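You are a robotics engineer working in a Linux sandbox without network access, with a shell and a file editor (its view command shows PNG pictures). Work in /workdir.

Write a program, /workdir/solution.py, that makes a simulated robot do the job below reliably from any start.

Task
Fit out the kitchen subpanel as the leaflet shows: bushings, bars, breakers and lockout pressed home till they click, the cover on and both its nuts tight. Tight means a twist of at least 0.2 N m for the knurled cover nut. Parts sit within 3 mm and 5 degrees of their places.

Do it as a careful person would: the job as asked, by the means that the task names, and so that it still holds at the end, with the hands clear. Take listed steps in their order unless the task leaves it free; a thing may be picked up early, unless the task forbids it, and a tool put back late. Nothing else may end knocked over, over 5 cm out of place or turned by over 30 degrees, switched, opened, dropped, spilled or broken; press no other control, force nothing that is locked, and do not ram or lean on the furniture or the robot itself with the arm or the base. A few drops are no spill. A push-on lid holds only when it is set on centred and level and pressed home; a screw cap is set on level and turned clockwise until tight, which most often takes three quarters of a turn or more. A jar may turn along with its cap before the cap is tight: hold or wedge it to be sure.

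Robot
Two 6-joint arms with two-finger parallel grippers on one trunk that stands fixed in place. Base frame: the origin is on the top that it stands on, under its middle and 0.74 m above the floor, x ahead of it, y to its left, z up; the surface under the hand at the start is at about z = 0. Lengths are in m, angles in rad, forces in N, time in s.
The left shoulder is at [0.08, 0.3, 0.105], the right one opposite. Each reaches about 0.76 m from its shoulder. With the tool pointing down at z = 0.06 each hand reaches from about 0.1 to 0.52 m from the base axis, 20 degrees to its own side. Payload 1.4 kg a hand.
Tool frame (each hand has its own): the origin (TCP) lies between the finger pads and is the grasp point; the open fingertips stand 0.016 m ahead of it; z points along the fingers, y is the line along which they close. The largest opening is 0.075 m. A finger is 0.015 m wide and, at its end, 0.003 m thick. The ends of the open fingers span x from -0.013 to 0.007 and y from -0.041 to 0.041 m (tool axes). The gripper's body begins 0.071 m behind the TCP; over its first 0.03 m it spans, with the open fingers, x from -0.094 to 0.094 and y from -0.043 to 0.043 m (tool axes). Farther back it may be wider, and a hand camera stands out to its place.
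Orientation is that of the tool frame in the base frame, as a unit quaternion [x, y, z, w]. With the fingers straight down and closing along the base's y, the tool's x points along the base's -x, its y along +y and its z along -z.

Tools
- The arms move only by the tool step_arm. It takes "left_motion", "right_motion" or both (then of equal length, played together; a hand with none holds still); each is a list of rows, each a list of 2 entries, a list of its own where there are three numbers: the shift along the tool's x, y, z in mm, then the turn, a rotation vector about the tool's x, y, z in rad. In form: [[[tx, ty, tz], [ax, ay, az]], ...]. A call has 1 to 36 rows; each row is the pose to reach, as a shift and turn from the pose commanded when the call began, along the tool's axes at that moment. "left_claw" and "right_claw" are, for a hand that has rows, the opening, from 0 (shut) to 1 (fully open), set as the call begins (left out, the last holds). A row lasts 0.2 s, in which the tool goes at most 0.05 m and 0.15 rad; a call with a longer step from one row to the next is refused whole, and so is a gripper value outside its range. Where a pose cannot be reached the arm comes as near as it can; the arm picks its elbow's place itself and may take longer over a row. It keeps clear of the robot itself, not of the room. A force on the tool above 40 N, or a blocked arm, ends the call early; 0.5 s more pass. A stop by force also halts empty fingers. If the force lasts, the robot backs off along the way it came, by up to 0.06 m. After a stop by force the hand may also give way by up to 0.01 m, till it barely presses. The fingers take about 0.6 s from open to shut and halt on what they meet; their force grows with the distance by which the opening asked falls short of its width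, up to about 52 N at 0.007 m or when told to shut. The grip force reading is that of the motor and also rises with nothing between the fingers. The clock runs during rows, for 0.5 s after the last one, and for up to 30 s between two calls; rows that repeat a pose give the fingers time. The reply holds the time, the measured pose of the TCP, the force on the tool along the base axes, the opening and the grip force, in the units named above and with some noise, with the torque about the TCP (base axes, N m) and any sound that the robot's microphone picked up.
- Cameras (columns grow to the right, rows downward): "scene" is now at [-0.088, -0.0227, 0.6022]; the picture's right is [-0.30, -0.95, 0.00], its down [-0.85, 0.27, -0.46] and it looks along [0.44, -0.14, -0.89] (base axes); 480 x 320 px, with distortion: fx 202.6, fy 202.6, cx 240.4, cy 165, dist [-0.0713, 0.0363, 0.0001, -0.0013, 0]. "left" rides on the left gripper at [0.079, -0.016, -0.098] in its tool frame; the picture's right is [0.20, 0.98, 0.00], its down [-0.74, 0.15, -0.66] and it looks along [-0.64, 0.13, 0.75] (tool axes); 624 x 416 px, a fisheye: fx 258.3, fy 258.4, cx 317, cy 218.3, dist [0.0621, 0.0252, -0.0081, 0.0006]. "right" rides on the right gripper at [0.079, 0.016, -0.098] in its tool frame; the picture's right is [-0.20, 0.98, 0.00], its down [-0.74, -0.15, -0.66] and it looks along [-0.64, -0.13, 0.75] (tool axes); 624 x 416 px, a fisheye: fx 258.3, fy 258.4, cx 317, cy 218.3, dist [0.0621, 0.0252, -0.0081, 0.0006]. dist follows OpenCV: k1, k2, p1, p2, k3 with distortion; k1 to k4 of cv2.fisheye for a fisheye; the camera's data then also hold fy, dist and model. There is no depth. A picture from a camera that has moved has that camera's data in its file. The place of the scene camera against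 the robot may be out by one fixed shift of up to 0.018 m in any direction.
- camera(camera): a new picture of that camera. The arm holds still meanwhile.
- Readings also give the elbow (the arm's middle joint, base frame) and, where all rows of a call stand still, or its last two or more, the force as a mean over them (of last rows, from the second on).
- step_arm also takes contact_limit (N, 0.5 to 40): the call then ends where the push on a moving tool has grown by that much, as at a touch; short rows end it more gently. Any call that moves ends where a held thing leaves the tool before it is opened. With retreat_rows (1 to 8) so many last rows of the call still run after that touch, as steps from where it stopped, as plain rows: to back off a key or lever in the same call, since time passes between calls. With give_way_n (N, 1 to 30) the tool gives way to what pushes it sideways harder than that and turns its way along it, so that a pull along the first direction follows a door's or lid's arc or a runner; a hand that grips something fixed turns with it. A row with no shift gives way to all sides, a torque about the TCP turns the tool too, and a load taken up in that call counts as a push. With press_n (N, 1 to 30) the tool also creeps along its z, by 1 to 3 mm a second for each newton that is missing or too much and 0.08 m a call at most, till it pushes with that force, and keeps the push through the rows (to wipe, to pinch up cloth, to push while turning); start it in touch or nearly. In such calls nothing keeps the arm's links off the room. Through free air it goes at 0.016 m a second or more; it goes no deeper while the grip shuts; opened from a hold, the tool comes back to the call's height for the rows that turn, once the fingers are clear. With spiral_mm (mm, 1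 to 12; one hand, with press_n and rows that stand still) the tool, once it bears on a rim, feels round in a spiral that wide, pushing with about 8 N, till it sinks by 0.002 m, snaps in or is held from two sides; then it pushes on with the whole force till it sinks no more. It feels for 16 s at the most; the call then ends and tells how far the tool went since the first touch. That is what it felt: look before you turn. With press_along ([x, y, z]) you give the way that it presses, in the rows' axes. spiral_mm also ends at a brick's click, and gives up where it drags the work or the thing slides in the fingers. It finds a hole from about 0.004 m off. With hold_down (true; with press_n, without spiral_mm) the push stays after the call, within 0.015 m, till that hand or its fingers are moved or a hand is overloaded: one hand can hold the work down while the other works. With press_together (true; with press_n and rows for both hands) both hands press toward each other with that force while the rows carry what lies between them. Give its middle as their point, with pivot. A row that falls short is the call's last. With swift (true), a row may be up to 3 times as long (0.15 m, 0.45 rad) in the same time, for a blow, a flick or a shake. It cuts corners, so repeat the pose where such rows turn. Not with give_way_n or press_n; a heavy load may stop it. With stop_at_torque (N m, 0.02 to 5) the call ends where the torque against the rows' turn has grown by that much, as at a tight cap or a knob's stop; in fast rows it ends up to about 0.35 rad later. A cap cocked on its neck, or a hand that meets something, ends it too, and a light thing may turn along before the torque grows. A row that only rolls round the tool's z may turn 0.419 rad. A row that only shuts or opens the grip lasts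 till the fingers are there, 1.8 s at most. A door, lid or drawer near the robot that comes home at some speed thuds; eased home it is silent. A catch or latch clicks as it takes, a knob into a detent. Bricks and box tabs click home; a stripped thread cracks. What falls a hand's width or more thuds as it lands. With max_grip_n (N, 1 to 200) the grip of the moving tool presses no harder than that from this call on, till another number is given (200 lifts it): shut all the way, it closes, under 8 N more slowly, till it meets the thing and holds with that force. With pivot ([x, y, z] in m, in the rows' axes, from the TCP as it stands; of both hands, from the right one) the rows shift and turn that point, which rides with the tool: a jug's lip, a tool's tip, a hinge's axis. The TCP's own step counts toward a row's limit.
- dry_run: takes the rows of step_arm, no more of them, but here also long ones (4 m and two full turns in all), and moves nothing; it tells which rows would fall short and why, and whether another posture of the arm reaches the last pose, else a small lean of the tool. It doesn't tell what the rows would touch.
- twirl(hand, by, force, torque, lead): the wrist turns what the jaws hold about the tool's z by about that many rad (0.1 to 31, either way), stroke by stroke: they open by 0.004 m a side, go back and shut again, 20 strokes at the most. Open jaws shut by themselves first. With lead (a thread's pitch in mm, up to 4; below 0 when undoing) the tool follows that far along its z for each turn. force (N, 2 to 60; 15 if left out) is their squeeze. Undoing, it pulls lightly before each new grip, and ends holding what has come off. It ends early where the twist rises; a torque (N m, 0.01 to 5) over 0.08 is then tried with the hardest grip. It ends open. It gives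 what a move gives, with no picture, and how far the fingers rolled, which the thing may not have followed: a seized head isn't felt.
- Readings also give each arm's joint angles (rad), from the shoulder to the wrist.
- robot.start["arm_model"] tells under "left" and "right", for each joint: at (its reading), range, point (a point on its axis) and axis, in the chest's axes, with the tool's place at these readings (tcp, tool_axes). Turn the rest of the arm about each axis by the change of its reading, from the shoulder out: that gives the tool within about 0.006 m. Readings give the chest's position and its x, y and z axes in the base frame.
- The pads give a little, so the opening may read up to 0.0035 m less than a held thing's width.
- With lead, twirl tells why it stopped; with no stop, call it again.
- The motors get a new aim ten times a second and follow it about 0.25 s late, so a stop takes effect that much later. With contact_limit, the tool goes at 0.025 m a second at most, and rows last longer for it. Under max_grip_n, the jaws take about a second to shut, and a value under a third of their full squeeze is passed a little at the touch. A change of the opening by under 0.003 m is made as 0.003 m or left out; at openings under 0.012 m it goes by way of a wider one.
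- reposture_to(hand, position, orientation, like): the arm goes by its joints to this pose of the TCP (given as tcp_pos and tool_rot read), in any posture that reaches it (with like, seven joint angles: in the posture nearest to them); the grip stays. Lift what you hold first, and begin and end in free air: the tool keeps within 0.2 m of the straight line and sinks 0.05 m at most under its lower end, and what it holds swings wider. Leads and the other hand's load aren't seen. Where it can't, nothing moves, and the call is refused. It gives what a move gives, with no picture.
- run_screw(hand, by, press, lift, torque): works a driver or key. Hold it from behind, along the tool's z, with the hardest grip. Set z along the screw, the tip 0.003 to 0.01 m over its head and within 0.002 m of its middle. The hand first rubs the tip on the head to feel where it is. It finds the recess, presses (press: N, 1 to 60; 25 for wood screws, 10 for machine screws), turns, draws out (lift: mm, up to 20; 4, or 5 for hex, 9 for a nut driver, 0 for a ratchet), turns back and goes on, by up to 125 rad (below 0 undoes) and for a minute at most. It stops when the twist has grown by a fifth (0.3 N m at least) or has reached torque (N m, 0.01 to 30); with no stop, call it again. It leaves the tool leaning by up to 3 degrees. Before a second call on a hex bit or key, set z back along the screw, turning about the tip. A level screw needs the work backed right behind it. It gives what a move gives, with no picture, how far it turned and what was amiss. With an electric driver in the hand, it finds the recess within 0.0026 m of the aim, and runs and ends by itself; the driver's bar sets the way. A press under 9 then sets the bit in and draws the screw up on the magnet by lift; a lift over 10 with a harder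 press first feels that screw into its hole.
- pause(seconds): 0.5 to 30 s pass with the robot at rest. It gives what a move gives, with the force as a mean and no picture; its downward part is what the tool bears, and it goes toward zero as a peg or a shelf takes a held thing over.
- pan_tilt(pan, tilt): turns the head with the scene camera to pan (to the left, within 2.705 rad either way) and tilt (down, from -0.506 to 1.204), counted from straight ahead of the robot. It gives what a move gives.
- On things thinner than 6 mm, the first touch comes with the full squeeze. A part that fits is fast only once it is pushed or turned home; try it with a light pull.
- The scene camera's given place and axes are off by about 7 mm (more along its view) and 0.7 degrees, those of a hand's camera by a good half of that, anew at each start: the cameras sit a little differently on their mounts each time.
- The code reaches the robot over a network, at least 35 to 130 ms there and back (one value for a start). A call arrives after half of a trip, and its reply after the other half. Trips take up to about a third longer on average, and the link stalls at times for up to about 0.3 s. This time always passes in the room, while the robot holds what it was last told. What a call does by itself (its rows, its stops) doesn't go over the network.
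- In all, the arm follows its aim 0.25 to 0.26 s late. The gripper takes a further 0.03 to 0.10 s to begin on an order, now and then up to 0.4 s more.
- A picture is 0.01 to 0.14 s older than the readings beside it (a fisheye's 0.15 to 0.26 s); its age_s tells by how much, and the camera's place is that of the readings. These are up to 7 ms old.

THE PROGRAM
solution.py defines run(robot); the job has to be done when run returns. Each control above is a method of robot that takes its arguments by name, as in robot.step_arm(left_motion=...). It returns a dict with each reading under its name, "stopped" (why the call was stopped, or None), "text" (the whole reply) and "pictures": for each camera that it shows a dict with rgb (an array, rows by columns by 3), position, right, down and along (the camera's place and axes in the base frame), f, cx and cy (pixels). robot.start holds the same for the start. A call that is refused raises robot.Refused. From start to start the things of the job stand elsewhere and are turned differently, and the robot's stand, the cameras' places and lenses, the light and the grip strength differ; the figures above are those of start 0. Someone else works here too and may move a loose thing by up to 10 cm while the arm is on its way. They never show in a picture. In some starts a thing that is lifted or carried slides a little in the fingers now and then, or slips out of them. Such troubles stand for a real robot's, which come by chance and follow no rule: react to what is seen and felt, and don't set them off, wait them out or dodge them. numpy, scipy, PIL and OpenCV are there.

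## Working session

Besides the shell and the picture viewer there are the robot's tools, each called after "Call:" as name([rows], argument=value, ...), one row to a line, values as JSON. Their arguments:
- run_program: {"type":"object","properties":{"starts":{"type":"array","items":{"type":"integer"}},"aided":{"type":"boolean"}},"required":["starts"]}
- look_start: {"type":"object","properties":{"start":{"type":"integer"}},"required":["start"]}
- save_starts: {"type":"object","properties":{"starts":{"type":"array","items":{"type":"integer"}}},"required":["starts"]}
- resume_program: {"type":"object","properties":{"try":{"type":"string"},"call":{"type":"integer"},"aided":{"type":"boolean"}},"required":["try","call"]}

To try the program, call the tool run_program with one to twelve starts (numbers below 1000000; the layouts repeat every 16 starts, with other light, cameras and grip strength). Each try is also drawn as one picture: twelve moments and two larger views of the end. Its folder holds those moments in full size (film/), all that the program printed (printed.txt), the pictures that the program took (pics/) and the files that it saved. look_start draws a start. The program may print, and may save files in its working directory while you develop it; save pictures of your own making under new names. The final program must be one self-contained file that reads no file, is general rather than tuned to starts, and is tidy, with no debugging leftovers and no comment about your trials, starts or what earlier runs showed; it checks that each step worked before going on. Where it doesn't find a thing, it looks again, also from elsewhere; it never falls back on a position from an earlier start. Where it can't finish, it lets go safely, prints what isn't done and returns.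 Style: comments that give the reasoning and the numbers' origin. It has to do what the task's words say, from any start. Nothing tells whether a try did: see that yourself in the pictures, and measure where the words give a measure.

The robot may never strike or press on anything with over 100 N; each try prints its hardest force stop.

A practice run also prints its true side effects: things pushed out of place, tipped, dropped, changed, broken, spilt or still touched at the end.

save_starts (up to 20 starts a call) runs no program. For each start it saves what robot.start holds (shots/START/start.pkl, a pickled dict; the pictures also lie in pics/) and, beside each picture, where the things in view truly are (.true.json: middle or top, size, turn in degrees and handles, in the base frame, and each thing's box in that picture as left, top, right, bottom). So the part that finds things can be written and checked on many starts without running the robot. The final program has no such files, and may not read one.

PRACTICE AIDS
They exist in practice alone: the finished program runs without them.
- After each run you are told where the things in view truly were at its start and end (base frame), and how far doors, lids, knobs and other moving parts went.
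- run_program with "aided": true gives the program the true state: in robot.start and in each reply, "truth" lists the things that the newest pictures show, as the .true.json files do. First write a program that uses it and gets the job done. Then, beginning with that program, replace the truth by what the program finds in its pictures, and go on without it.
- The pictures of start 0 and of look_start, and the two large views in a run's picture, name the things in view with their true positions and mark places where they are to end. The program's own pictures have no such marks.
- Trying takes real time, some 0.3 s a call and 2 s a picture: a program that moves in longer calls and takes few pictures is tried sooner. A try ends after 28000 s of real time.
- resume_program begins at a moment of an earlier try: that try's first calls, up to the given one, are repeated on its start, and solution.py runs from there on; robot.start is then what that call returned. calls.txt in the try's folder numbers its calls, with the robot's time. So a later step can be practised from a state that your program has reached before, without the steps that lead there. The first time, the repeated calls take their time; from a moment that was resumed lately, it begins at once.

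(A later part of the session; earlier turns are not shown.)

```bash
cd /workdir && cat dev/e12.py dev/e6.py dev/devlog.py dev/show.py; cat dev/t36.py
```

```text
import traceback
RESUME=None
CASES=[('yellow',(0,1,0)),('bushing',(1,0,0)),('lockout',(1,0,0)),('ground',(1,0,0)),('nut',(1,0,0)),('main',(0,1,0)),('blue',(1,0,0))]
def tip_over(job,kind,up,arm=None):
    """dev: lay a part of that kind down with `up` up"""
    w=job.world; rest=laid(kind,turn_onto(up,UP)); keep=RELEASES[kind]
    RELEASES[kind]=[Release(0.1+1.5*t,laid(kind,rot(t*a)@rest[:3,:3]),rest) for t in (0,0.09,0.18,0.27,0.36,0.45) for a in np.vstack([np.eye(3)[:2],-np.eye(3)[:2]])]
    if kind in BARS: RELEASES[kind]=[Release(abs(t),laid(kind,rot((t,0,0))@rest[:3,:3]),rest) for t in (0.7,-0.7,0.85,-0.85,1,-1)]
    pinches.cache_clear(); old=Thing.tipped; oldbg=best_grasp
    cur=[p for p in w.of_kind(kind) if not p.tipped] if up[2]>-0.9 else [p for p in w.of_kind(kind) if p.tipped]
    if not cur: w.loose.sort(key=lambda p:0); job.seek(kind); cur=w.of_kind(kind)
    Thing.tipped=property(lambda s: s.kind==kind or old.fget(s))
    try:
        plans=[(g.cost,k,p,a) for k,p in enumerate(cur) for a in job.arms if (g:=best_grasp(a,p,job.obstacles(a,p),ferrying))]
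        if not plans: raise Trouble('no plan')
        c,_,p,a=min(plans,key=lambda x:x[0]); job.pick(a,p,ferrying)
        globals()['best_grasp']=lambda *x,**k: Grasp(None,None,None,0.0)
        part=job.set_down(a,ferrying)
    finally:
        Thing.tipped=old; RELEASES[kind]=keep; pinches.cache_clear(); globals()['best_grasp']=oldbg
    return part
def photos(job,part,n=4):
    dev_tag('photo '+part.kind); arm=job.out
    sw=math.atan2(*(part.middle-arm.chain.base)[1::-1])
    for yaw,d in ((0,0.15),(1.5,0.17),(-1.5,0.17),(0.3,0.26))[:n]:
        q=vantage(arm,part.middle,sw+yaw,d,job.obstacles(arm))
        try: job.go(arm,q,FULL_OPENING); arm.look()
        except Trouble as t: dev_trouble(t)
def run(robot):
    job=dev_restore(robot,*RESUME)
    for kind,up in CASES:
        try:
            dev_print('=====',0,kind,up)
            part=tip_over(job,kind,up); photos(job,part); dev_checkpoint()
        except Exception as t:
            dev_trouble(t)
            if job.out.held: break
    dev_checkpoint(); dev_save(job.robot.start)
import traceback
RESUME=None
def run(robot):
    if RESUME: job=dev_restore(robot,*RESUME)
    else: job=Job(Counting(robot)); _JOB[0]=job; job.dev_things=lambda: job.world.things()
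    stp=None
    try:
        try:
            if not RESUME: job.get_ready()
            for k,stp in enumerate(STEPS):
                if any(stp is d for d in job.world.fitted): continue
                dev_print('=====',k,stp.kind,'cpu',round(_time.process_time())); dev_checkpoint()
                job.do(stp)
            stp=None
        except MISHAPS as t: dev_print('GAVE UP',t if isinstance(t,Trouble) else traceback.format_exc())
        job.finish(stp)
        dev_print('FINISHED',len(job.world.fitted))
    except Exception: dev_print(traceback.format_exc())
    finally: dev_save(job.robot.start)
import pickle as _pk, time as _time, os as _os
np.set_printoptions(suppress=True,linewidth=190,precision=3)
TW=np.array([1000]*3+[1/DEG]*3)
_LOG=[];_MOV=[];_N=[0];_TAG=['']; _JOB=[None]
def dev_tag(t): _TAG[0]=t
def dev_picture(arm,pic,view):
    j=_JOB[0]
    _LOG.append(dict(name=_TAG[0],pic=pic,side=arm.side,q=arm.q.copy(),w=arm.opening,cal=arm.calibration.values.copy(),place=view.place.copy(),T=arm.T,time=arm.reply.get('time'),held=arm.held and (arm.held.kind,arm.held.T.copy()),
        things=[(t.kind,t.T.copy()) for t in j.dev_things()] if j else []))
def dev_move(arm,args):
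    r=arm.reply
    extra=[l for l in r['text'].split('\n') if l and not any(l.startswith(x) for x in ('left_','right_','time','chest','head','left joints allow','right joints allow'))]
    _MOV.append(dict(tag=_TAG[0],side=arm.side,aim=arm.aim.copy(),q=arm.q.copy(),T=arm.T,bias=arm.bias.copy(),args={k:(len(v) if 'motion' in k else v) for k,v in args.items()},rep={k:v for k,v in r.items() if k not in('pictures','text')},extra=extra))
    extra=[l for l in extra if 'stops so far' not in l]
    if extra or r['stopped'] and 'contact_limit' not in args: dev_print('  note',arm.side,r['stopped'],extra)
def dev_print(*a):
    with open('dev.txt','a') as f: print(f"[{_MOV[-1]['rep']['time'] if _MOV else 0:.0f}s p{len(_LOG)} m{len(_MOV)}]",*a,file=f)
def dev_save(start=None):
    _pk.dump(_LOG,open('log.pkl','wb')); _pk.dump(_MOV,open('mov.pkl','wb'))
    if start is not None: _pk.dump(start,open('start.pkl','wb'))
def dev_candidate(*a): pass
class Counting:
    """robot proxy that counts calls like calls.txt does"""
    def __init__(self,robot,start=None,n=0): self._r=robot; self.start=start or robot.start; self.Refused=robot.Refused; self.n=n; self.truth=None
    def __getattr__(self,name):
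        f=getattr(self._r,name)
        def call(**k):
            self.n+=1; r=f(**k)
            if r.get('truth') is not None: self.truth=r['truth']
            return r
        return call
def dev_state(job):
    def arm(a): return dict(values=a.calibration.values,sightings=a.calibration.sightings,fingers=a.calibration.fingers,aim=a.aim,bias=a.bias,reply={k:v for k,v in a.reply.items() if k!='pictures'},
        held=a.held and (a.held.kind,a.held.T),grasp=a.grasp and (tuple(a.grasp.grip),)+tuple(a.grasp[1:]),as_gripped=a.as_gripped,guessed=a.aim_guessed)
    w=job.world
    return dict(arms={a.side:arm(a) for a in job.arms},box=w.box.T,leaflet=w.leaflet.T,fitted=[k for k,s in enumerate(STEPS) if any(s is d for d in w.fitted)],loose=[(p.kind,p.T,p.facing) for p in w.loose],upset=w.upset,out=job.out.side)
def dev_checkpoint(name=''):
    job=_JOB[0]; dev_print('  ckpt',job.robot.n,name); _pk.dump(dev_state(job),open(f'ckpt_{job.robot.n}.pkl','wb'))
def dev_restore(robot,run,call):
    d=f'/workdir/runs/{run}/'; s=_pk.load(open(d+f'ckpt_{call}.pkl','rb'))
    job=Job(Counting(robot,_pk.load(open(d+'start.pkl','rb')),call)); _JOB[0]=job; job.dev_things=lambda: job.world.things()
    for a in job.arms:
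        e=s['arms'][a.side]; c=a.calibration; c.values,c.sightings,c.fingers=e['values'],e['sightings'],e['fingers']
        a.take({**e['reply'],'text':''}); a.aim,a.bias,a.as_gripped,a.aim_guessed=e['aim'],e['bias'],e['as_gripped'],e['guessed']
        a.held=e['held'] and Thing(*e['held']); a.grasp=e['grasp'] and Grasp(Grip(*e['grasp'][0]),*e['grasp'][1:])
    w=job.world; w.box=Thing('box',s['box']); w.leaflet=Thing('leaflet',s['leaflet'])
    for k in s['fitted']: w.add_to_box(STEPS[k])
    for k,T,f in s['loose']:
        t=Thing(k,T); t.facing=f; w.loose.append(t)
    w.upset=s.get('upset',False)
    job.out=job.right if s['out']=='right' else job.left
    return job
def dev_truth(word):
    t=_JOB[0].robot.truth
    t=t.get('things',t) if isinstance(t,dict) else t or []
    return [{k:v for k,v in e.items() if k not in('box','name','size')} for e in t if word in e.get('name','')]
def dev_trouble(t):
    import traceback
    dev_print('TROUBLE',t if isinstance(t,Trouble) else ' | '.join(l.strip() for l in traceback.format_exc().split('\n')[-8:] if '^^' not in l))
import sys,cv2,numpy as np,pickle
# show.py log out cols scale crop(x0,y0,x1,y1 in upright picture) idx...
log=pickle.load(open(sys.argv[1],'rb')); out=sys.argv[2]; cols=int(sys.argv[3]); sc=float(sys.argv[4]); x0,y0,x1,y1=map(int,sys.argv[5].split(','))
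ims=[]
for i in map(int,sys.argv[6:]):
    e=log[i]; im=e['pic']['rgb'][...,::-1]
    if e['pic']['model']=='fisheye': im=im[::-1,::-1]
    im=cv2.resize(im[y0:y1,x0:x1],None,fx=sc,fy=sc,interpolation=cv2.INTER_CUBIC if sc>1 else cv2.INTER_AREA)
    cv2.putText(im,f"{i} {e['name']}",(4,14),0,0.5,(0,255,255),1); ims.append(im)
h=max(i.shape[0] for i in ims); w=max(i.shape[1] for i in ims)
ims=[cv2.copyMakeBorder(i,0,h-i.shape[0],0,w-i.shape[1],0) for i in ims]
while len(ims)%cols: ims.append(np.zeros_like(ims[0]))
cv2.imwrite(out,np.vstack([np.hstack(ims[i:i+cols]) for i in range(0,len(ims),cols)]))
from lib import *
def job_at(run,pi,mi):
    log,mov,st=load(run); job=Job(FakeRobot(st)); fitted=fitted_at(run); e=log[pi]; w=job.world
    w.box=Thing('box',e['things'][0][1]); w.leaflet=Thing('leaflet',e['things'][1][1])
    for p,k in fitted:
        if p<=pi: w.add_to_box(STEPS[k])
    w.loose=[Thing(k,T) for k,T in e['things'][5:]]
    m=mov[mi]; arm=job.right if m['side']=='right' else job.left; arm.take({**m['rep'],'text':''}); arm.aim=m['aim']; arm.calibration.values=e['cal']
    arm.held=e['held'] and Thing(*e['held']); return job,arm
if __name__=='__main__':
    job,arm=job_at('013_start5',93,392); w=job.world
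    print([ (t.kind,t.T[:2,3].round(2).tolist()) for t in job.obstacles(arm)])
    hand=arm.hand(held=arm.held); sp=arm.spheres(arm.q,hand); print('q',arm.q,'low',lowest(sp),[(t.kind,round(clearance(sp,[t]),3)) for t in job.obstacles(arm) if clearance(sp,[t])<0.03],arm.chain.own_room(arm.q,hand))
    goal=above(arm,w.box.T@STEPS[13].seat@inv(arm.held.T),0.034,arm.held.T[:3,3]); print(goal,room(arm,goal,hand,job.obstacles(arm)))
    for h in (0.09,0.115,0.15):
        up=lifted(arm,arm.q,hand,h); dn=lifted(arm,goal,hand,h)
        for name,a,b in (('rise',arm.q,up),('mid',up,dn),('down',dn,goal)):
            print(h,name,[(min((round(clearance(arm.spheres(q,hand),[t])*1000),t.kind[:4]) for t in job.obstacles(arm)),round(arm.chain.slack(q),2)) for q in np.linspace(a,b,5)])
    print(route(arm,goal,job.obstacles(arm),hand))
    job,arm=job_at('013_start14',120,420); hand=arm.hand(held=arm.held); sp=arm.spheres(arm.q,hand); print('q',arm.q,arm.chain.slack(arm.q),'low',lowest(sp),[(t.kind,round(clearance(sp,[t]),3)) for t in job.obstacles(arm) if clearance(sp,[t])<0.03])
```

```bash
cd /workdir && python dev/show.py runs/023_start33/log.pkl tmp/a.png 3 1.0 0,0,624,416 4 5 12 21 34 42 && cat runs/023_start33/dev.txt | cut -c1-170 | grep -v "box 0\|held \|hold " | head -120
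```

```text
[0s p0 m0] ===== 0 yellow (0, 1, 0)
[97s p1 m1]   pick right yellow 46 [ 1.2 -2.4  2.   0.   0.  -0.6] z 3.5 cost 2.03 lean 0.7 0.0 play 6.0 0
[103s p1 m7]   at grasp [ 0.1  0.1 -0.4] [-0.4  0.6 -0.9]
[105s p1 m8]   gripped 45.5 46.0 [-0.3 -0.4 -0.4] [ 3.4 -2.  -0.5]
[106s p2 m9]   set down at [ 0.031 -0.136  0.012] up [-0.    0.98  0.18] 0.05 [ 1.07  1.09 -1.75 -0.    0.37 -0.45]
[125s p3 m14]   note right stopped in row 2 (right hand): the force on the tool changed by as much as was asked; the commanded pose now lies on the row's line, as far alo
[125s p3 m14]   down [ 1.3  6.6 -4.7  1.7 -0.2  0.3] [ 0.2 -0.6 -0.9]
[129s p4 m16] TROUBLE no clear way for the right arm
[146s p6 m19] TROUBLE no clear way for the right arm
[146s p6 m19]   ckpt 68 
[146s p6 m19] ===== 0 bushing (1, 0, 0)
[158s p7 m20]   pick right bushing 88 [  1.8   4.    4.9  -6.6 -11.2 -60.6] z 0.9 cost 2.0 lean 0.6 1.83 play 6.0 0
[162s p8 m21]     see main -0.18 0.54 56 0.35 [ 0.4 -1.6 -0.1 -0.   0.  -8.5]
[162s p8 m21]   pick right bushing 83 [ 0.9 -1.6  2.6 -1.  -3.4 -4.1] z 3.1 cost 1.66 lean 0.72 0.0 play 6.0 0
[164s p9 m22]     see blue -0.05 0.67 80 0.24 [ 1.8 -0.1 -0.1 -0.  -0.1  1.8]
[164s p9 m22]   pick right bushing 34 [ 0.6 -0.  -1.7  1.3 -0.7  4.5] z 1.5 cost 1.66 lean 0.72 0.0 play 6.0 0
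[172s p9 m27]   note right stopped in row 2 (right hand): the force on the tool changed by as much as was asked; the commanded pose now lies on the row's line, as far alo
[172s p9 m27]   bench 4.7 [ 0.1 -0.7  1.5]
[174s p9 m29]   at grasp [ 0.2 -0.4 -0.4] [ 1.  -2.8 -1.1]
[175s p9 m30]   gripped 28.1 30.0 [ 0.  -0.1  0.3] [0.8 0.2 0.8]
[177s p10 m31]   set down at [ 0.191 -0.08   0.015] up [1. 0. 0.] 0.84 [ 1.52  1.64 -2.19  0.57 -0.82 -1.49]
[196s p11 m35]   note right stopped in row 2 (right hand): the force on the tool changed by as much as was asked; the commanded pose now lies on the row's line, as far al
[196s p11 m35]   down [ 4.5 -1.1  1.9  0.3 -0.1  0.3] [-0.5 -1.1  1.4]
[219s p16 m41]   ckpt 100 
[219s p16 m41] ===== 0 lockout (1, 0, 0)
[219s p16 m41] TROUBLE no plan
[219s p16 m41] ===== 0 ground (1, 0, 0)
[219s p16 m41] TROUBLE no plan
[219s p16 m41] ===== 0 nut (1, 0, 0)
[230s p17 m43]   pick left nut 93 [ 4.6 -0.5 -0.8  0.   0.   0. ] z -6.3 cost 2.29 lean 0.7 2.88 play 6.0 0
[232s p18 m44]   pick left nut 25 [ 0.3 -0.7  0.   0.   0.   0. ] z -6.3 cost 2.29 lean 0.7 2.88 play 6.0 0
[242s p18 m51]   note left stopped in row 2 (left hand): the force on the tool changed by as much as was asked; the commanded pose now lies on the row's line, as far alon
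[242s p18 m51]   bench 0.2 [-6.8  2.2 -1.2]
[243s p18 m53]   at grasp [ 0.2 -0.  -0.8] [ 4.8 -2.1 -0.5]
[245s p18 m54]   gripped 24.8 25.0 [ 0.7 -0.6  1.5] [-1.1  0.5  0.4]
[247s p19 m55]   set down at [0.154 0.017 0.012] up [0.96 0.   0.27] 0.3 [-0.71  1.2  -1.79  0.32 -0.57  1.18]
[254s p20 m56]     see yellow -0.01 0.71 51 0.26 [ 1.9 -5.3 -8.5  1.1 -0.3 -3. ]
[262s p20 m60]   note left stopped in row 3 (left hand): the force on the tool changed by as much as was asked; the commanded pose now lies on the row's line, as far alon
[262s p20 m60]   down [-0.7  0.3 -3.2  0.2 -1.4 -0.4] [ 0.8  0.1 -2. ]
[266s p21 m62] TROUBLE no clear way for the left arm
[269s p22 m63] TROUBLE no clear way for the left arm
[269s p22 m63] TROUBLE no clear way for the left arm
[269s p22 m63]   ckpt 128 
[269s p22 m63] ===== 0 main (0, 1, 0)
[276s p23 m64] survey left [-0.45  0.92 -0.68  0.11  0.01  0.04] missing ['main']
[278s p24 m65] survey left [-0.21  0.9  -0.66  0.1   0.01  0.04] missing ['main']
[282s p25 m66] survey left [-0.18  0.78 -0.42 -0.01 -0.    0.81] missing ['main']
[284s p26 m67] survey left [-0.24  1.54 -1.42 -0.08 -0.    0.07] missing ['main']
[288s p27 m68] survey left [-1.16  1.81 -1.69  0.13 -0.01  0.81] missing ['main']
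[290s p28 m69] survey left [-0.94  1.21 -1.03 -0.03 -0.    0.04] missing ['main']
[297s p29 m71] survey right [-0.84  1.2  -1.04  0.01  0.02 -0.07] missing ['main']
[300s p30 m72]     new main [ 0.438 -0.399 -0.004] -10 up [-0.  0.  1.] -4.4
[300s p30 m72] survey right [-0.81  1.56 -1.46 -0.04  0.02 -0.1 ] missing []
[309s p31 m73]   pick right main 52 [-3.4 -5.2  5.5 -0.   0.  -2.1] z 1.1 cost 1.99 lean 0.8 0.0 play 6.0 0
[313s p31 m76]   at grasp [-0.5  0.3  0.6] [-1.2 -0.3  1.8]
[315s p31 m77]   gripped 45.5 46.0 [-0.3 -0.4  0.4] [3.7 1.8 2.3]
[317s p32 m78]   set down at [ 0.109 -0.463  0.026] up [-0.  1.  0.] 0.05 [-2.03  1.1  -1.74 -0.07  0.43 -0.46]
[333s p33 m82]   note right stopped in row 2 (right hand): the force on the tool changed by as much as was asked; the commanded pose now lies on the row's line, as far al
[333s p33 m82]   down [-0.1  5.7  1.4  0.   0.4  0.4] [-0.3 -0.1 -0.4]
[351s p37 m87] TROUBLE no clear way for the right arm
[351s p37 m87]   ckpt 167 
[351s p37 m87] ===== 0 blue (1, 0, 0)
[361s p38 m88]   pick right blue 58 [-1.7 -0.7 -1.3  0.  -0.  -2.4] z 1.0 cost 1.84 lean 0.3 0.0 play 6.0 0
[363s p39 m89]     see yellow -0.38 0.89 39 0.25 [-0.2 -1.8 -0.9  0.1 -0.1  0.2]
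[363s p39 m89]   pick right blue 51 [-0.6 -0.5  0.3  0.  -0.  -0.5] z 1.4 cost 1.84 lean 0.3 0.0 play 6.0 0
[366s p39 m91]   at grasp [-0.3 -0.2  0.2] [-4.3  1.3 -0.8]
[368s p39 m92]   gripped 24.8 24.8 [0.  0.3 0.1] [-3.4  0.7  0.3]
[369s p40 m93]   set down at [ 0.071 -0.024  0.037] up [0.98 0.   0.18] 0.69 [ 0.86  1.45 -1.96  0.14  1.11  1.95]
[378s p41 m94]     SLID 3.0 [-0.4  1.8 -2.6]
[386s p41 m98]   note right stopped in row 2 (right hand): the force on the tool changed by as much as was asked; the commanded pose now lies on the row's line, as far al
[386s p41 m98]   down [ 4.6 -1.1 -1.6 -0.6 -1.5  0. ] [ 4.   1.1 -0.5]
[390s p42 m100] TROUBLE no clear way for the right arm
[407s p45 m103]   ckpt 191 
[407s p45 m103]   ckpt 191 
```

View /workdir/tmp/a.png

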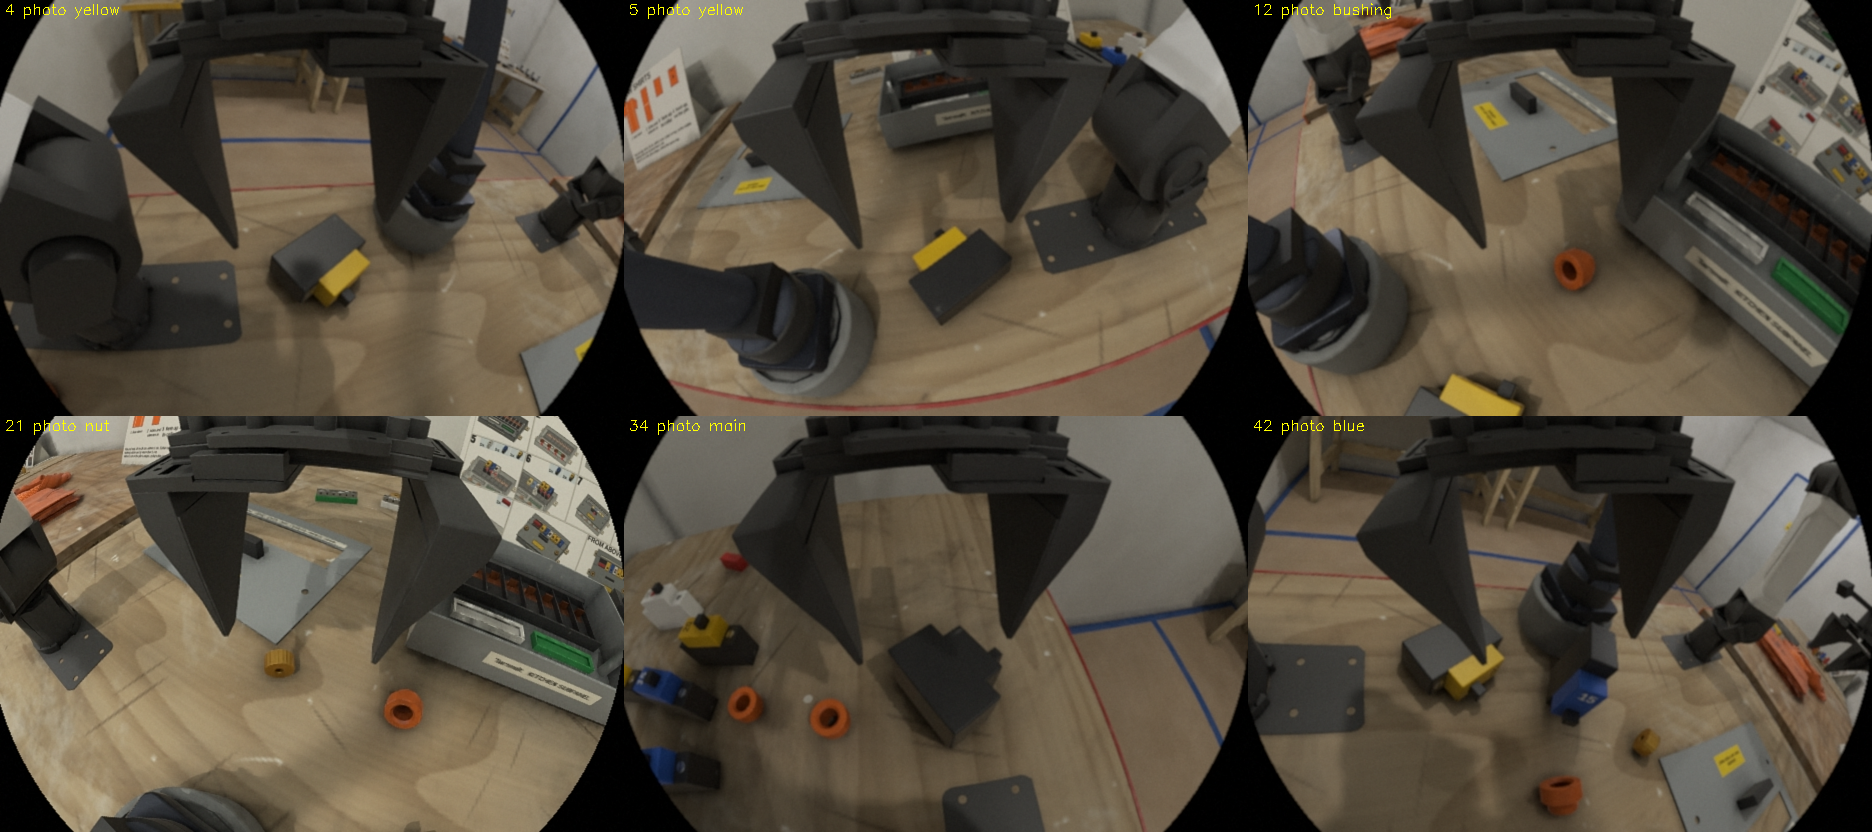

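```bash
cd /workdir && cat src/e_arm.py src/f_route.py
```

```text
# ----------------------------------------------------------------------------
# Moving an arm.  All poses here are true poses; the calibration turns them into readings.
# ----------------------------------------------------------------------------

class Trouble(Exception):
    """A step didn't go as planned.  The job looks again and retries."""


def ramp(rows):
    """Fractions of a way that would take `rows` rows at full speed, begun and ended gently."""
    for n in itertools.count(1):
        steps = np.minimum(np.minimum(np.arange(n), np.arange(n)[::-1]) + 0.7, 2.5) / 2.5
        if steps.sum() >= rows:
            return np.cumsum(steps) / steps.sum()


class Arm:
    ROW_SHIFT, ROW_TURN = 0.04, 0.13  # a little under what one row may do
    STIFFNESS = 3500.0                # N/m, as measured by pressing on the bench

    def __init__(self, robot, side):
        self.robot, self.side, start = robot, side, robot.start
        self.chain = Chain(start["arm_model"][side], np.array(start["chest position"]))
        self.snapped = False  # whether the part at work was last heard to snap home, not to pop out
        self.take(start)
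        self.aim = self.reading  # the pose last commanded, from which rows are counted
        self.calibration = Calibration(self.chain, inv(self.reading) @ camera_place(start["pictures"][side]))
        self.bias = np.zeros(6)  # added to the joints' aims against their friction
        self.held = self.grasp = None  # the thing in the fingers, in tool axes, and how it was taken
        self.as_gripped = None         # its pose and its edges at the moment of the grip
        self.aim_guessed = False

    def take(self, reply):
        turn = Rotation.from_quat(reply[self.side + "_tool_rot"]).as_matrix()
        self.reading = pose(reply[self.side + "_tcp_pos"], turn)
        self.q = self.chain.solve(self.reading)
        self.opening, self.force = reply[self.side + "_width"], np.array(reply[self.side + "_force"])
        self.reply = reply
        self.listen(reply)

    def listen(self, reply):
        for sound in re.findall("snap|click|pop", " ".join(re.findall("^heard.*", reply.get("text", ""), re.M))):
            self.snapped = sound != "pop"

    @property
    def T(self):
        return self.calibration.tool(self.q)

    def solve(self, T):
        return self.calibration.solve(T)

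    def slack(self, T):
        return self.chain.slack(self.solve(T))

    def look(self):
        reply = self.robot.camera(camera=self.side)
        self.listen(reply)
        if "heard" in reply["text"]: dev_print("  note camera", reply["text"])  #DEV
        pic = reply["pictures"][self.side]
        view = self.view_of(pic)
        dev_picture(self, pic, view)  #DEV
        return view

    def view_of(self, pic, q=None):
        """The picture as taken from here, or as it would be with the joints at q and the fingers open."""
        T, opening = (self.T, self.opening) if q is None else (self.calibration.tool(q), FULL_OPENING)
        view = View(pic, T @ self.calibration.camera())
        for points in finger_points(opening, SEEN_SKIN) + [np.vstack([SLIDE + (0.01, 0, 0.018), SLIDE - (0, 0, 0.04)])]:
            view.hide(apply(T, points))
        return view

    def find_fingers(self, view):
        """Measures how the camera sits by the dark outline of the empty fingers."""
        P, D = finger_outline(self.opening)
        view = copy.copy(view)
        view.place = self.calibration.given_camera

        def outline(T):
            normals = view.normals(apply(T, P), D @ T[:3, :3].T)[1]
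            return P, normals, np.tile((0.7, 0.0, 0.0), (len(P), 1)), np.ones(len(P))

        fits = [view.adjust(pose(np.array(shift) * MM), spread_of(6, 6, 0.4, 0.4), outline, (16, 10, 6, 4, 2, 2))
                for shift in ((0, 0, 0), (5, 0, 0), (-5, 0, 0), (0, 5, 0), (0, -5, 0))]
        return view, max(fits, key=lambda fit: fit.share)

    def play(self, joints, opening=None, **options):
        """Runs through rows of joint angles.  Returns why it was stopped, or None."""
        if any(self.chain.slack(q) < -0.1 for q in joints):
            raise Trouble("the way is out of reach")
        poses, most = [self.aim], np.array([0.048, 0.145]) * (3 if options.get("swift") else 1)
        for T in map(self.chain.tool, joints):  # a step that is too long for one row is cut up
            last = poses[-1]
            n = math.ceil(max(1, *np.linalg.norm(twist_to(last, T).reshape(2, 3), axis=1) / most))
            poses += [blend(last, T, (k + 1) / n) for k in range(n)]
        for first in range(1, len(poses), 36):
            twists = [twist_to(self.aim, T) for T in poses[first:first + 36]]
            arguments = {self.side + "_motion": [[list(t[:3] / MM), list(t[3:])] for t in twists], **options}
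            if opening is not None:
                arguments[self.side + "_claw"] = float(np.clip(opening / FULL_OPENING, 0, 1))
            try:
                self.take(self.robot.step_arm(**arguments))
            except self.robot.Refused as why:
                raise Trouble(f"a move was refused: {why}")
            self.aim = poses[first + len(twists) - 1]
            dev_move(self, arguments)  #DEV
            if self.reply["stopped"] or "out of reach" in self.reply["text"]:
                self.aim, self.bias, self.aim_guessed = self.reading, np.zeros(6), False
                return self.reply["stopped"] or "out of reach"
        return None

    def rows_through(self, waypoints, pace=1.0):
        """Rows from the present aim through joint angles, slowing at each."""
        rows, a = [], self.chain.solve(self.aim)
        for b in waypoints:
            poses = [self.chain.tool(q) for q in np.linspace(a, b, 7)]
            steps = np.array([twist_to(A, B) for A, B in zip(poses, poses[1:])]) * 6
            shift, turn = np.linalg.norm(steps[:, :3], axis=1).max(), np.linalg.norm(steps[:, 3:], axis=1).max()
            rows += [a + f * (b - a) for f in ramp(max(shift / self.ROW_SHIFT / pace, turn / self.ROW_TURN))]
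            a = b
        return rows

    def rows_to(self, T, pace=0.4):
        """Rows along the straight line to a pose."""
        start = self.calibration.tool(self.chain.solve(self.aim) - self.bias)
        way = twist_to(start, T)
        rows = max(norm(way[:3]) / self.ROW_SHIFT / pace, norm(way[3:]) / self.ROW_TURN)
        return [self.solve(blend(start, T, f)) + self.bias for f in ramp(rows)]

    def free_move(self, rows, opening=None, rest=1):
        """A move that should touch nothing.  If it is stopped, the arm goes back the way it came.
        Close to its own body the controller may leave it a few mm short, which does no harm."""
        way = np.array([self.q] + rows)
        stopped = self.play(rows + rows[-1:] * rest, opening)
        if stopped and "left the tool" in stopped:  # it may lie on the way back
            raise Trouble(f"the {self.held.kind} has slipped out")
        if stopped and (stopped != "out of reach" or norm(twist_to(self.chain.tool(rows[-1]), self.reading)[:3]) > 10 * MM):
            self.play(list(way[np.abs(way - self.q).max(1).argmin()::-1]))
            raise Trouble(f"the {self.side} arm was stopped: {stopped}")
        if self.aim_guessed or norm(twist_to(self.aim, self.reading)[:3]) > 15 * MM:  # more than friction leaves
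            self.aim, self.aim_guessed = pose(self.reading[:3, 3], self.aim[:3, :3]), False

    def follow(self, waypoints, opening=None, pace=1.0):
        self.bias = np.zeros(6)
        self.free_move(self.rows_through(waypoints, pace), opening)

    def line(self, T, opening=None, pace=0.4, rest=1):
        self.free_move(self.rows_to(T, pace), opening, rest)

    def settle(self, T, point=(0, 0, 0), within=0.7 * MM):
        """Friction leaves the joints a few mrad short, so their aims are nudged until the given
        point of the tool stands where it should.  Height matters less than place."""
        for _ in range(4):
            off = (apply(T, point) - apply(self.T, point)) * (1, 1, 0.6)
            if norm(off) < within and norm(twist_to(self.T, T)[3:]) < 0.7 * DEG:
                break
            self.bias = np.clip(self.bias + 0.8 * (self.solve(T) - self.q), -0.02, 0.02)
            self.line(T, rest=0)

    def still(self, seconds):
        return [self.chain.solve(self.aim)] * round(seconds / 0.2)

    def grip(self, opening, seconds=1.0, **options):
        """Opens or shuts the fingers where the hand stands."""
        return self.play(self.still(seconds), opening, **options)

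    def press(self, force, rows, down=-UP, **options):
        """Plays the rows while the tool creeps along `down` till it pushes with that force."""
        along = self.chain.tool(rows[0])[:3, :3].T @ down
        if not self.play(rows, press_n=force, press_along=list(along), **options):
            # The creep stays in the commanded pose, by an amount that isn't told.
            sunk = (self.reading[:3, 3] - self.aim[:3, 3]) @ down + max(0, -self.force @ down) / self.STIFFNESS
            self.aim, self.aim_guessed = shifted(self.aim, down * sunk), True

    def nudge(self, shift, **options):
        """Moves the aim, and with it the push if the tool is against something."""
        return self.play([self.chain.solve(shifted(self.aim, shift * f)) for f in (0.4, 0.8, 1, 1)], **options)

    def touch(self, force, most=0.0, down=-UP):
        """Lets the tool creep till it bears on something with that force, or has gone `most` and more.
        In free air it goes at least 1.5 mm a second for each newton."""
        first, seconds = self.reading[:3, 3] @ down, np.clip(most / MM / 3 / force + 0.6, 1.2, 3.0)
        while True:
            before = self.reading[:3, 3] @ down
            self.press(force, self.still(seconds), down)
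            now = self.reading[:3, 3] @ down
            if now - before < 0.7 * MM * force * seconds or now - first > most:
                break
            seconds = 1.0
        # A stop at a touch makes the measured pose the commanded one.  That takes all strain off the
        # hand, so that it doesn't spring aside when it lets go.
        self.nudge(3 * MM * down, contact_limit=1)

    def spheres(self, q, hand):
        """The whole arm at the joint angles q, given the hand's spheres in tool axes."""
        return np.vstack([placed(self.calibration.tool(q), hand), self.chain.spheres(q)])

    def hand(self, opening=None, held=None):
        """The hand's spheres, with those of a thing in it."""
        hand = hand_spheres(self.opening if opening is None else opening, self.calibration.camera())
        if held is None:
            return hand
        points = apply(held.T, held.shape.points[::2])
        return np.vstack([hand, np.c_[points, np.zeros(len(points))]])


# ----------------------------------------------------------------------------
# Ways through the air.
# ----------------------------------------------------------------------------

SLACK = 0.06         # planned postures keep this far from the joints' limits, for calibration to use up
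CRUISE = 90 * MM     # above the studs and every loose part, wherever someone may have put it
MARGIN = 10 * MM     # kept from everything on the way
WIDE = 45 * MM       # an opening that lets the camera see between the fingers
TIPS = UP * TIP      # between the fingertips, in tool axes


def lowest(spheres):
    return (spheres[:, 2] - spheres[:, 3]).min()


def lifted(arm, q, hand, height):
    """Joint angles with all of the hand above `height`: straight up while the wrist allows it,
    then by the shoulder, which lets the tool lean outward."""
    for _ in range(80):
        missing = height - lowest(placed(arm.calibration.tool(q), hand))
        if missing < 0.5 * MM:
            break
        up = arm.solve(raised(arm.calibration.tool(q), min(missing, 0.01)))
        q = up if arm.chain.slack(up) > min(2 * SLACK, arm.chain.slack(q)) else q + (0, 0.02, 0, 0, 0, 0)
    return q


def tucked(arm, q):
    """The hand drawn in toward the arm's base, with the same swing and roll."""
    out = np.array([math.cos(q[0]), math.sin(q[0])])
    inward = arm.chain.solve(pose(np.r_[arm.chain.base[:2] + 0.2 * out, 0.16], hand_down(q[0])))
    return np.r_[q[0], inward[1:5], q[5]]


def room(arm, q, hand, things, enough=0.03):
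    """How far the arm stays from the things, the bench and itself."""
    spheres = arm.spheres(q, hand)
    return min(clearance(spheres, things, enough), lowest(spheres), arm.chain.own_room(q, WIDE) + MARGIN / 2)


def route(arm, goal, things, hand=None):
    """Waypoints to the joint angles `goal`, as low and direct as is clear, or None."""
    hand, start = arm.hand(held=arm.held) if hand is None else hand, arm.q
    ends = [(arm.calibration.tool(q)[:3, 3], room(arm, q, hand, things) - 1.5 * MM) for q in (start, goal)]

    def clear(a, b, margin):
        travel = np.abs(b - a) @ (0.5, 0.5, 0.4, 0.25, 0.2, 0.13)  # each joint's longest lever
        for q in np.linspace(a, b, 2 + int(travel / 0.015)):
            here = arm.calibration.tool(q)[:3, 3]  # near an end that is itself tight, less room will do
            needed = min([margin] + [least + 0.1 * norm(here - end) for end, least in ends])
            if arm.chain.slack(q) < min(0.01, arm.chain.slack(start)) or room(arm, q, hand, things, needed + MM) < needed:
                return False
        return True

    def ways():
        if norm((ends[0][0] - ends[1][0])[:2]) < 0.03:
            yield [start, start, goal]
        for height in CRUISE + np.array([0, 0.025, 0.06, 0.11]):
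            up, down = lifted(arm, start, hand, height), lifted(arm, goal, hand, height)
            middle = (up + down) / 2
            sags = lowest(placed(arm.calibration.tool(middle), hand)) < height - 0.008
            yield [start, up] + [lifted(arm, middle, hand, height)] * int(sags) + [down, goal]
            inward = [lifted(arm, tucked(arm, q), hand, height) for q in (up, down)]
            for via in (inward[:1], inward[1:], inward):
                yield [start, up] + via + [down, goal]

    # As a last resort the first leg goes unchecked: straight up is the way that the hand came down.
    for margin, first in ((MARGIN, 0), (0.4 * MARGIN, 0), (0.4 * MARGIN, 1)):
        for way in ways():
            if all(clear(a, b, margin) for a, b in zip(way[first:], way[first + 1:])):
                return [b for a, b in zip(way, way[1:]) if np.abs(b - a).max() > 1e-4] or [goal]
    return None


def outward(arm, point):
    """The level direction from the arm's base to a point."""
    return unit((point - arm.chain.base)[:2])


def vantage(arm, point, yaw, distance, things, lean=0.0, side=0.0):
    """Joint angles from which the hand's camera, facing `yaw`, has the point in the free part
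    of its picture, just before the fingertips; None if there are none."""
    camera, out, hand = arm.calibration.camera()[:3, 3], outward(arm, point), arm.hand(held=arm.held)
    for more, farther in itertools.product(np.arange(lean, 1.2, 0.1), (0, 0.025, 0.05)):
        sight = camera + (distance + farther) * unit(np.array([0.03, 0, 0]) - camera)
        R = hand_down(yaw, more * out + side * out[::-1] * (-1, 1))
        q = arm.solve(pose(point - R @ sight, R))
        if arm.chain.slack(q) > SLACK and lowest(arm.spheres(q, hand)) > CRUISE - 0.008 \
                and room(arm, q, hand, things) > 0.025:
            return q
    return None


def above(arm, T, height, pivot=TIPS):
    """Joint angles with the tool that much above T.  The wrist can't hold it upright high up or
    far out, so it is leaned outward about `pivot` (tool axes) as far as need be."""
    point = apply(T, pivot) + UP * height
    out = outward(arm, point)
    for lean in np.arange(0, 1, 0.015):
        R = rot(lean * np.array([out[1], -out[0], 0])) @ T[:3, :3]
        q = arm.solve(pose(point - R @ pivot, R))
        if arm.chain.slack(q) > SLACK / 2:
            return q
    return None


def climb(arm, T, start, end, pivot=TIPS, pace=0.5):
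    """Rows that take the pivot straight up or down, from one height above T to another."""
    ends = [above(arm, T, height, pivot) for height in (start, end)]
    if ends[0] is None or ends[1] is None:
        raise Trouble("the way up or down is out of reach")
    rows = max(abs(end - start) / arm.ROW_SHIFT / pace, 2 * abs((ends[1] - ends[0])[1:4].sum()) / arm.ROW_TURN)
    return [above(arm, T, start + f * (end - start), pivot) + arm.bias for f in ramp(rows)]
```

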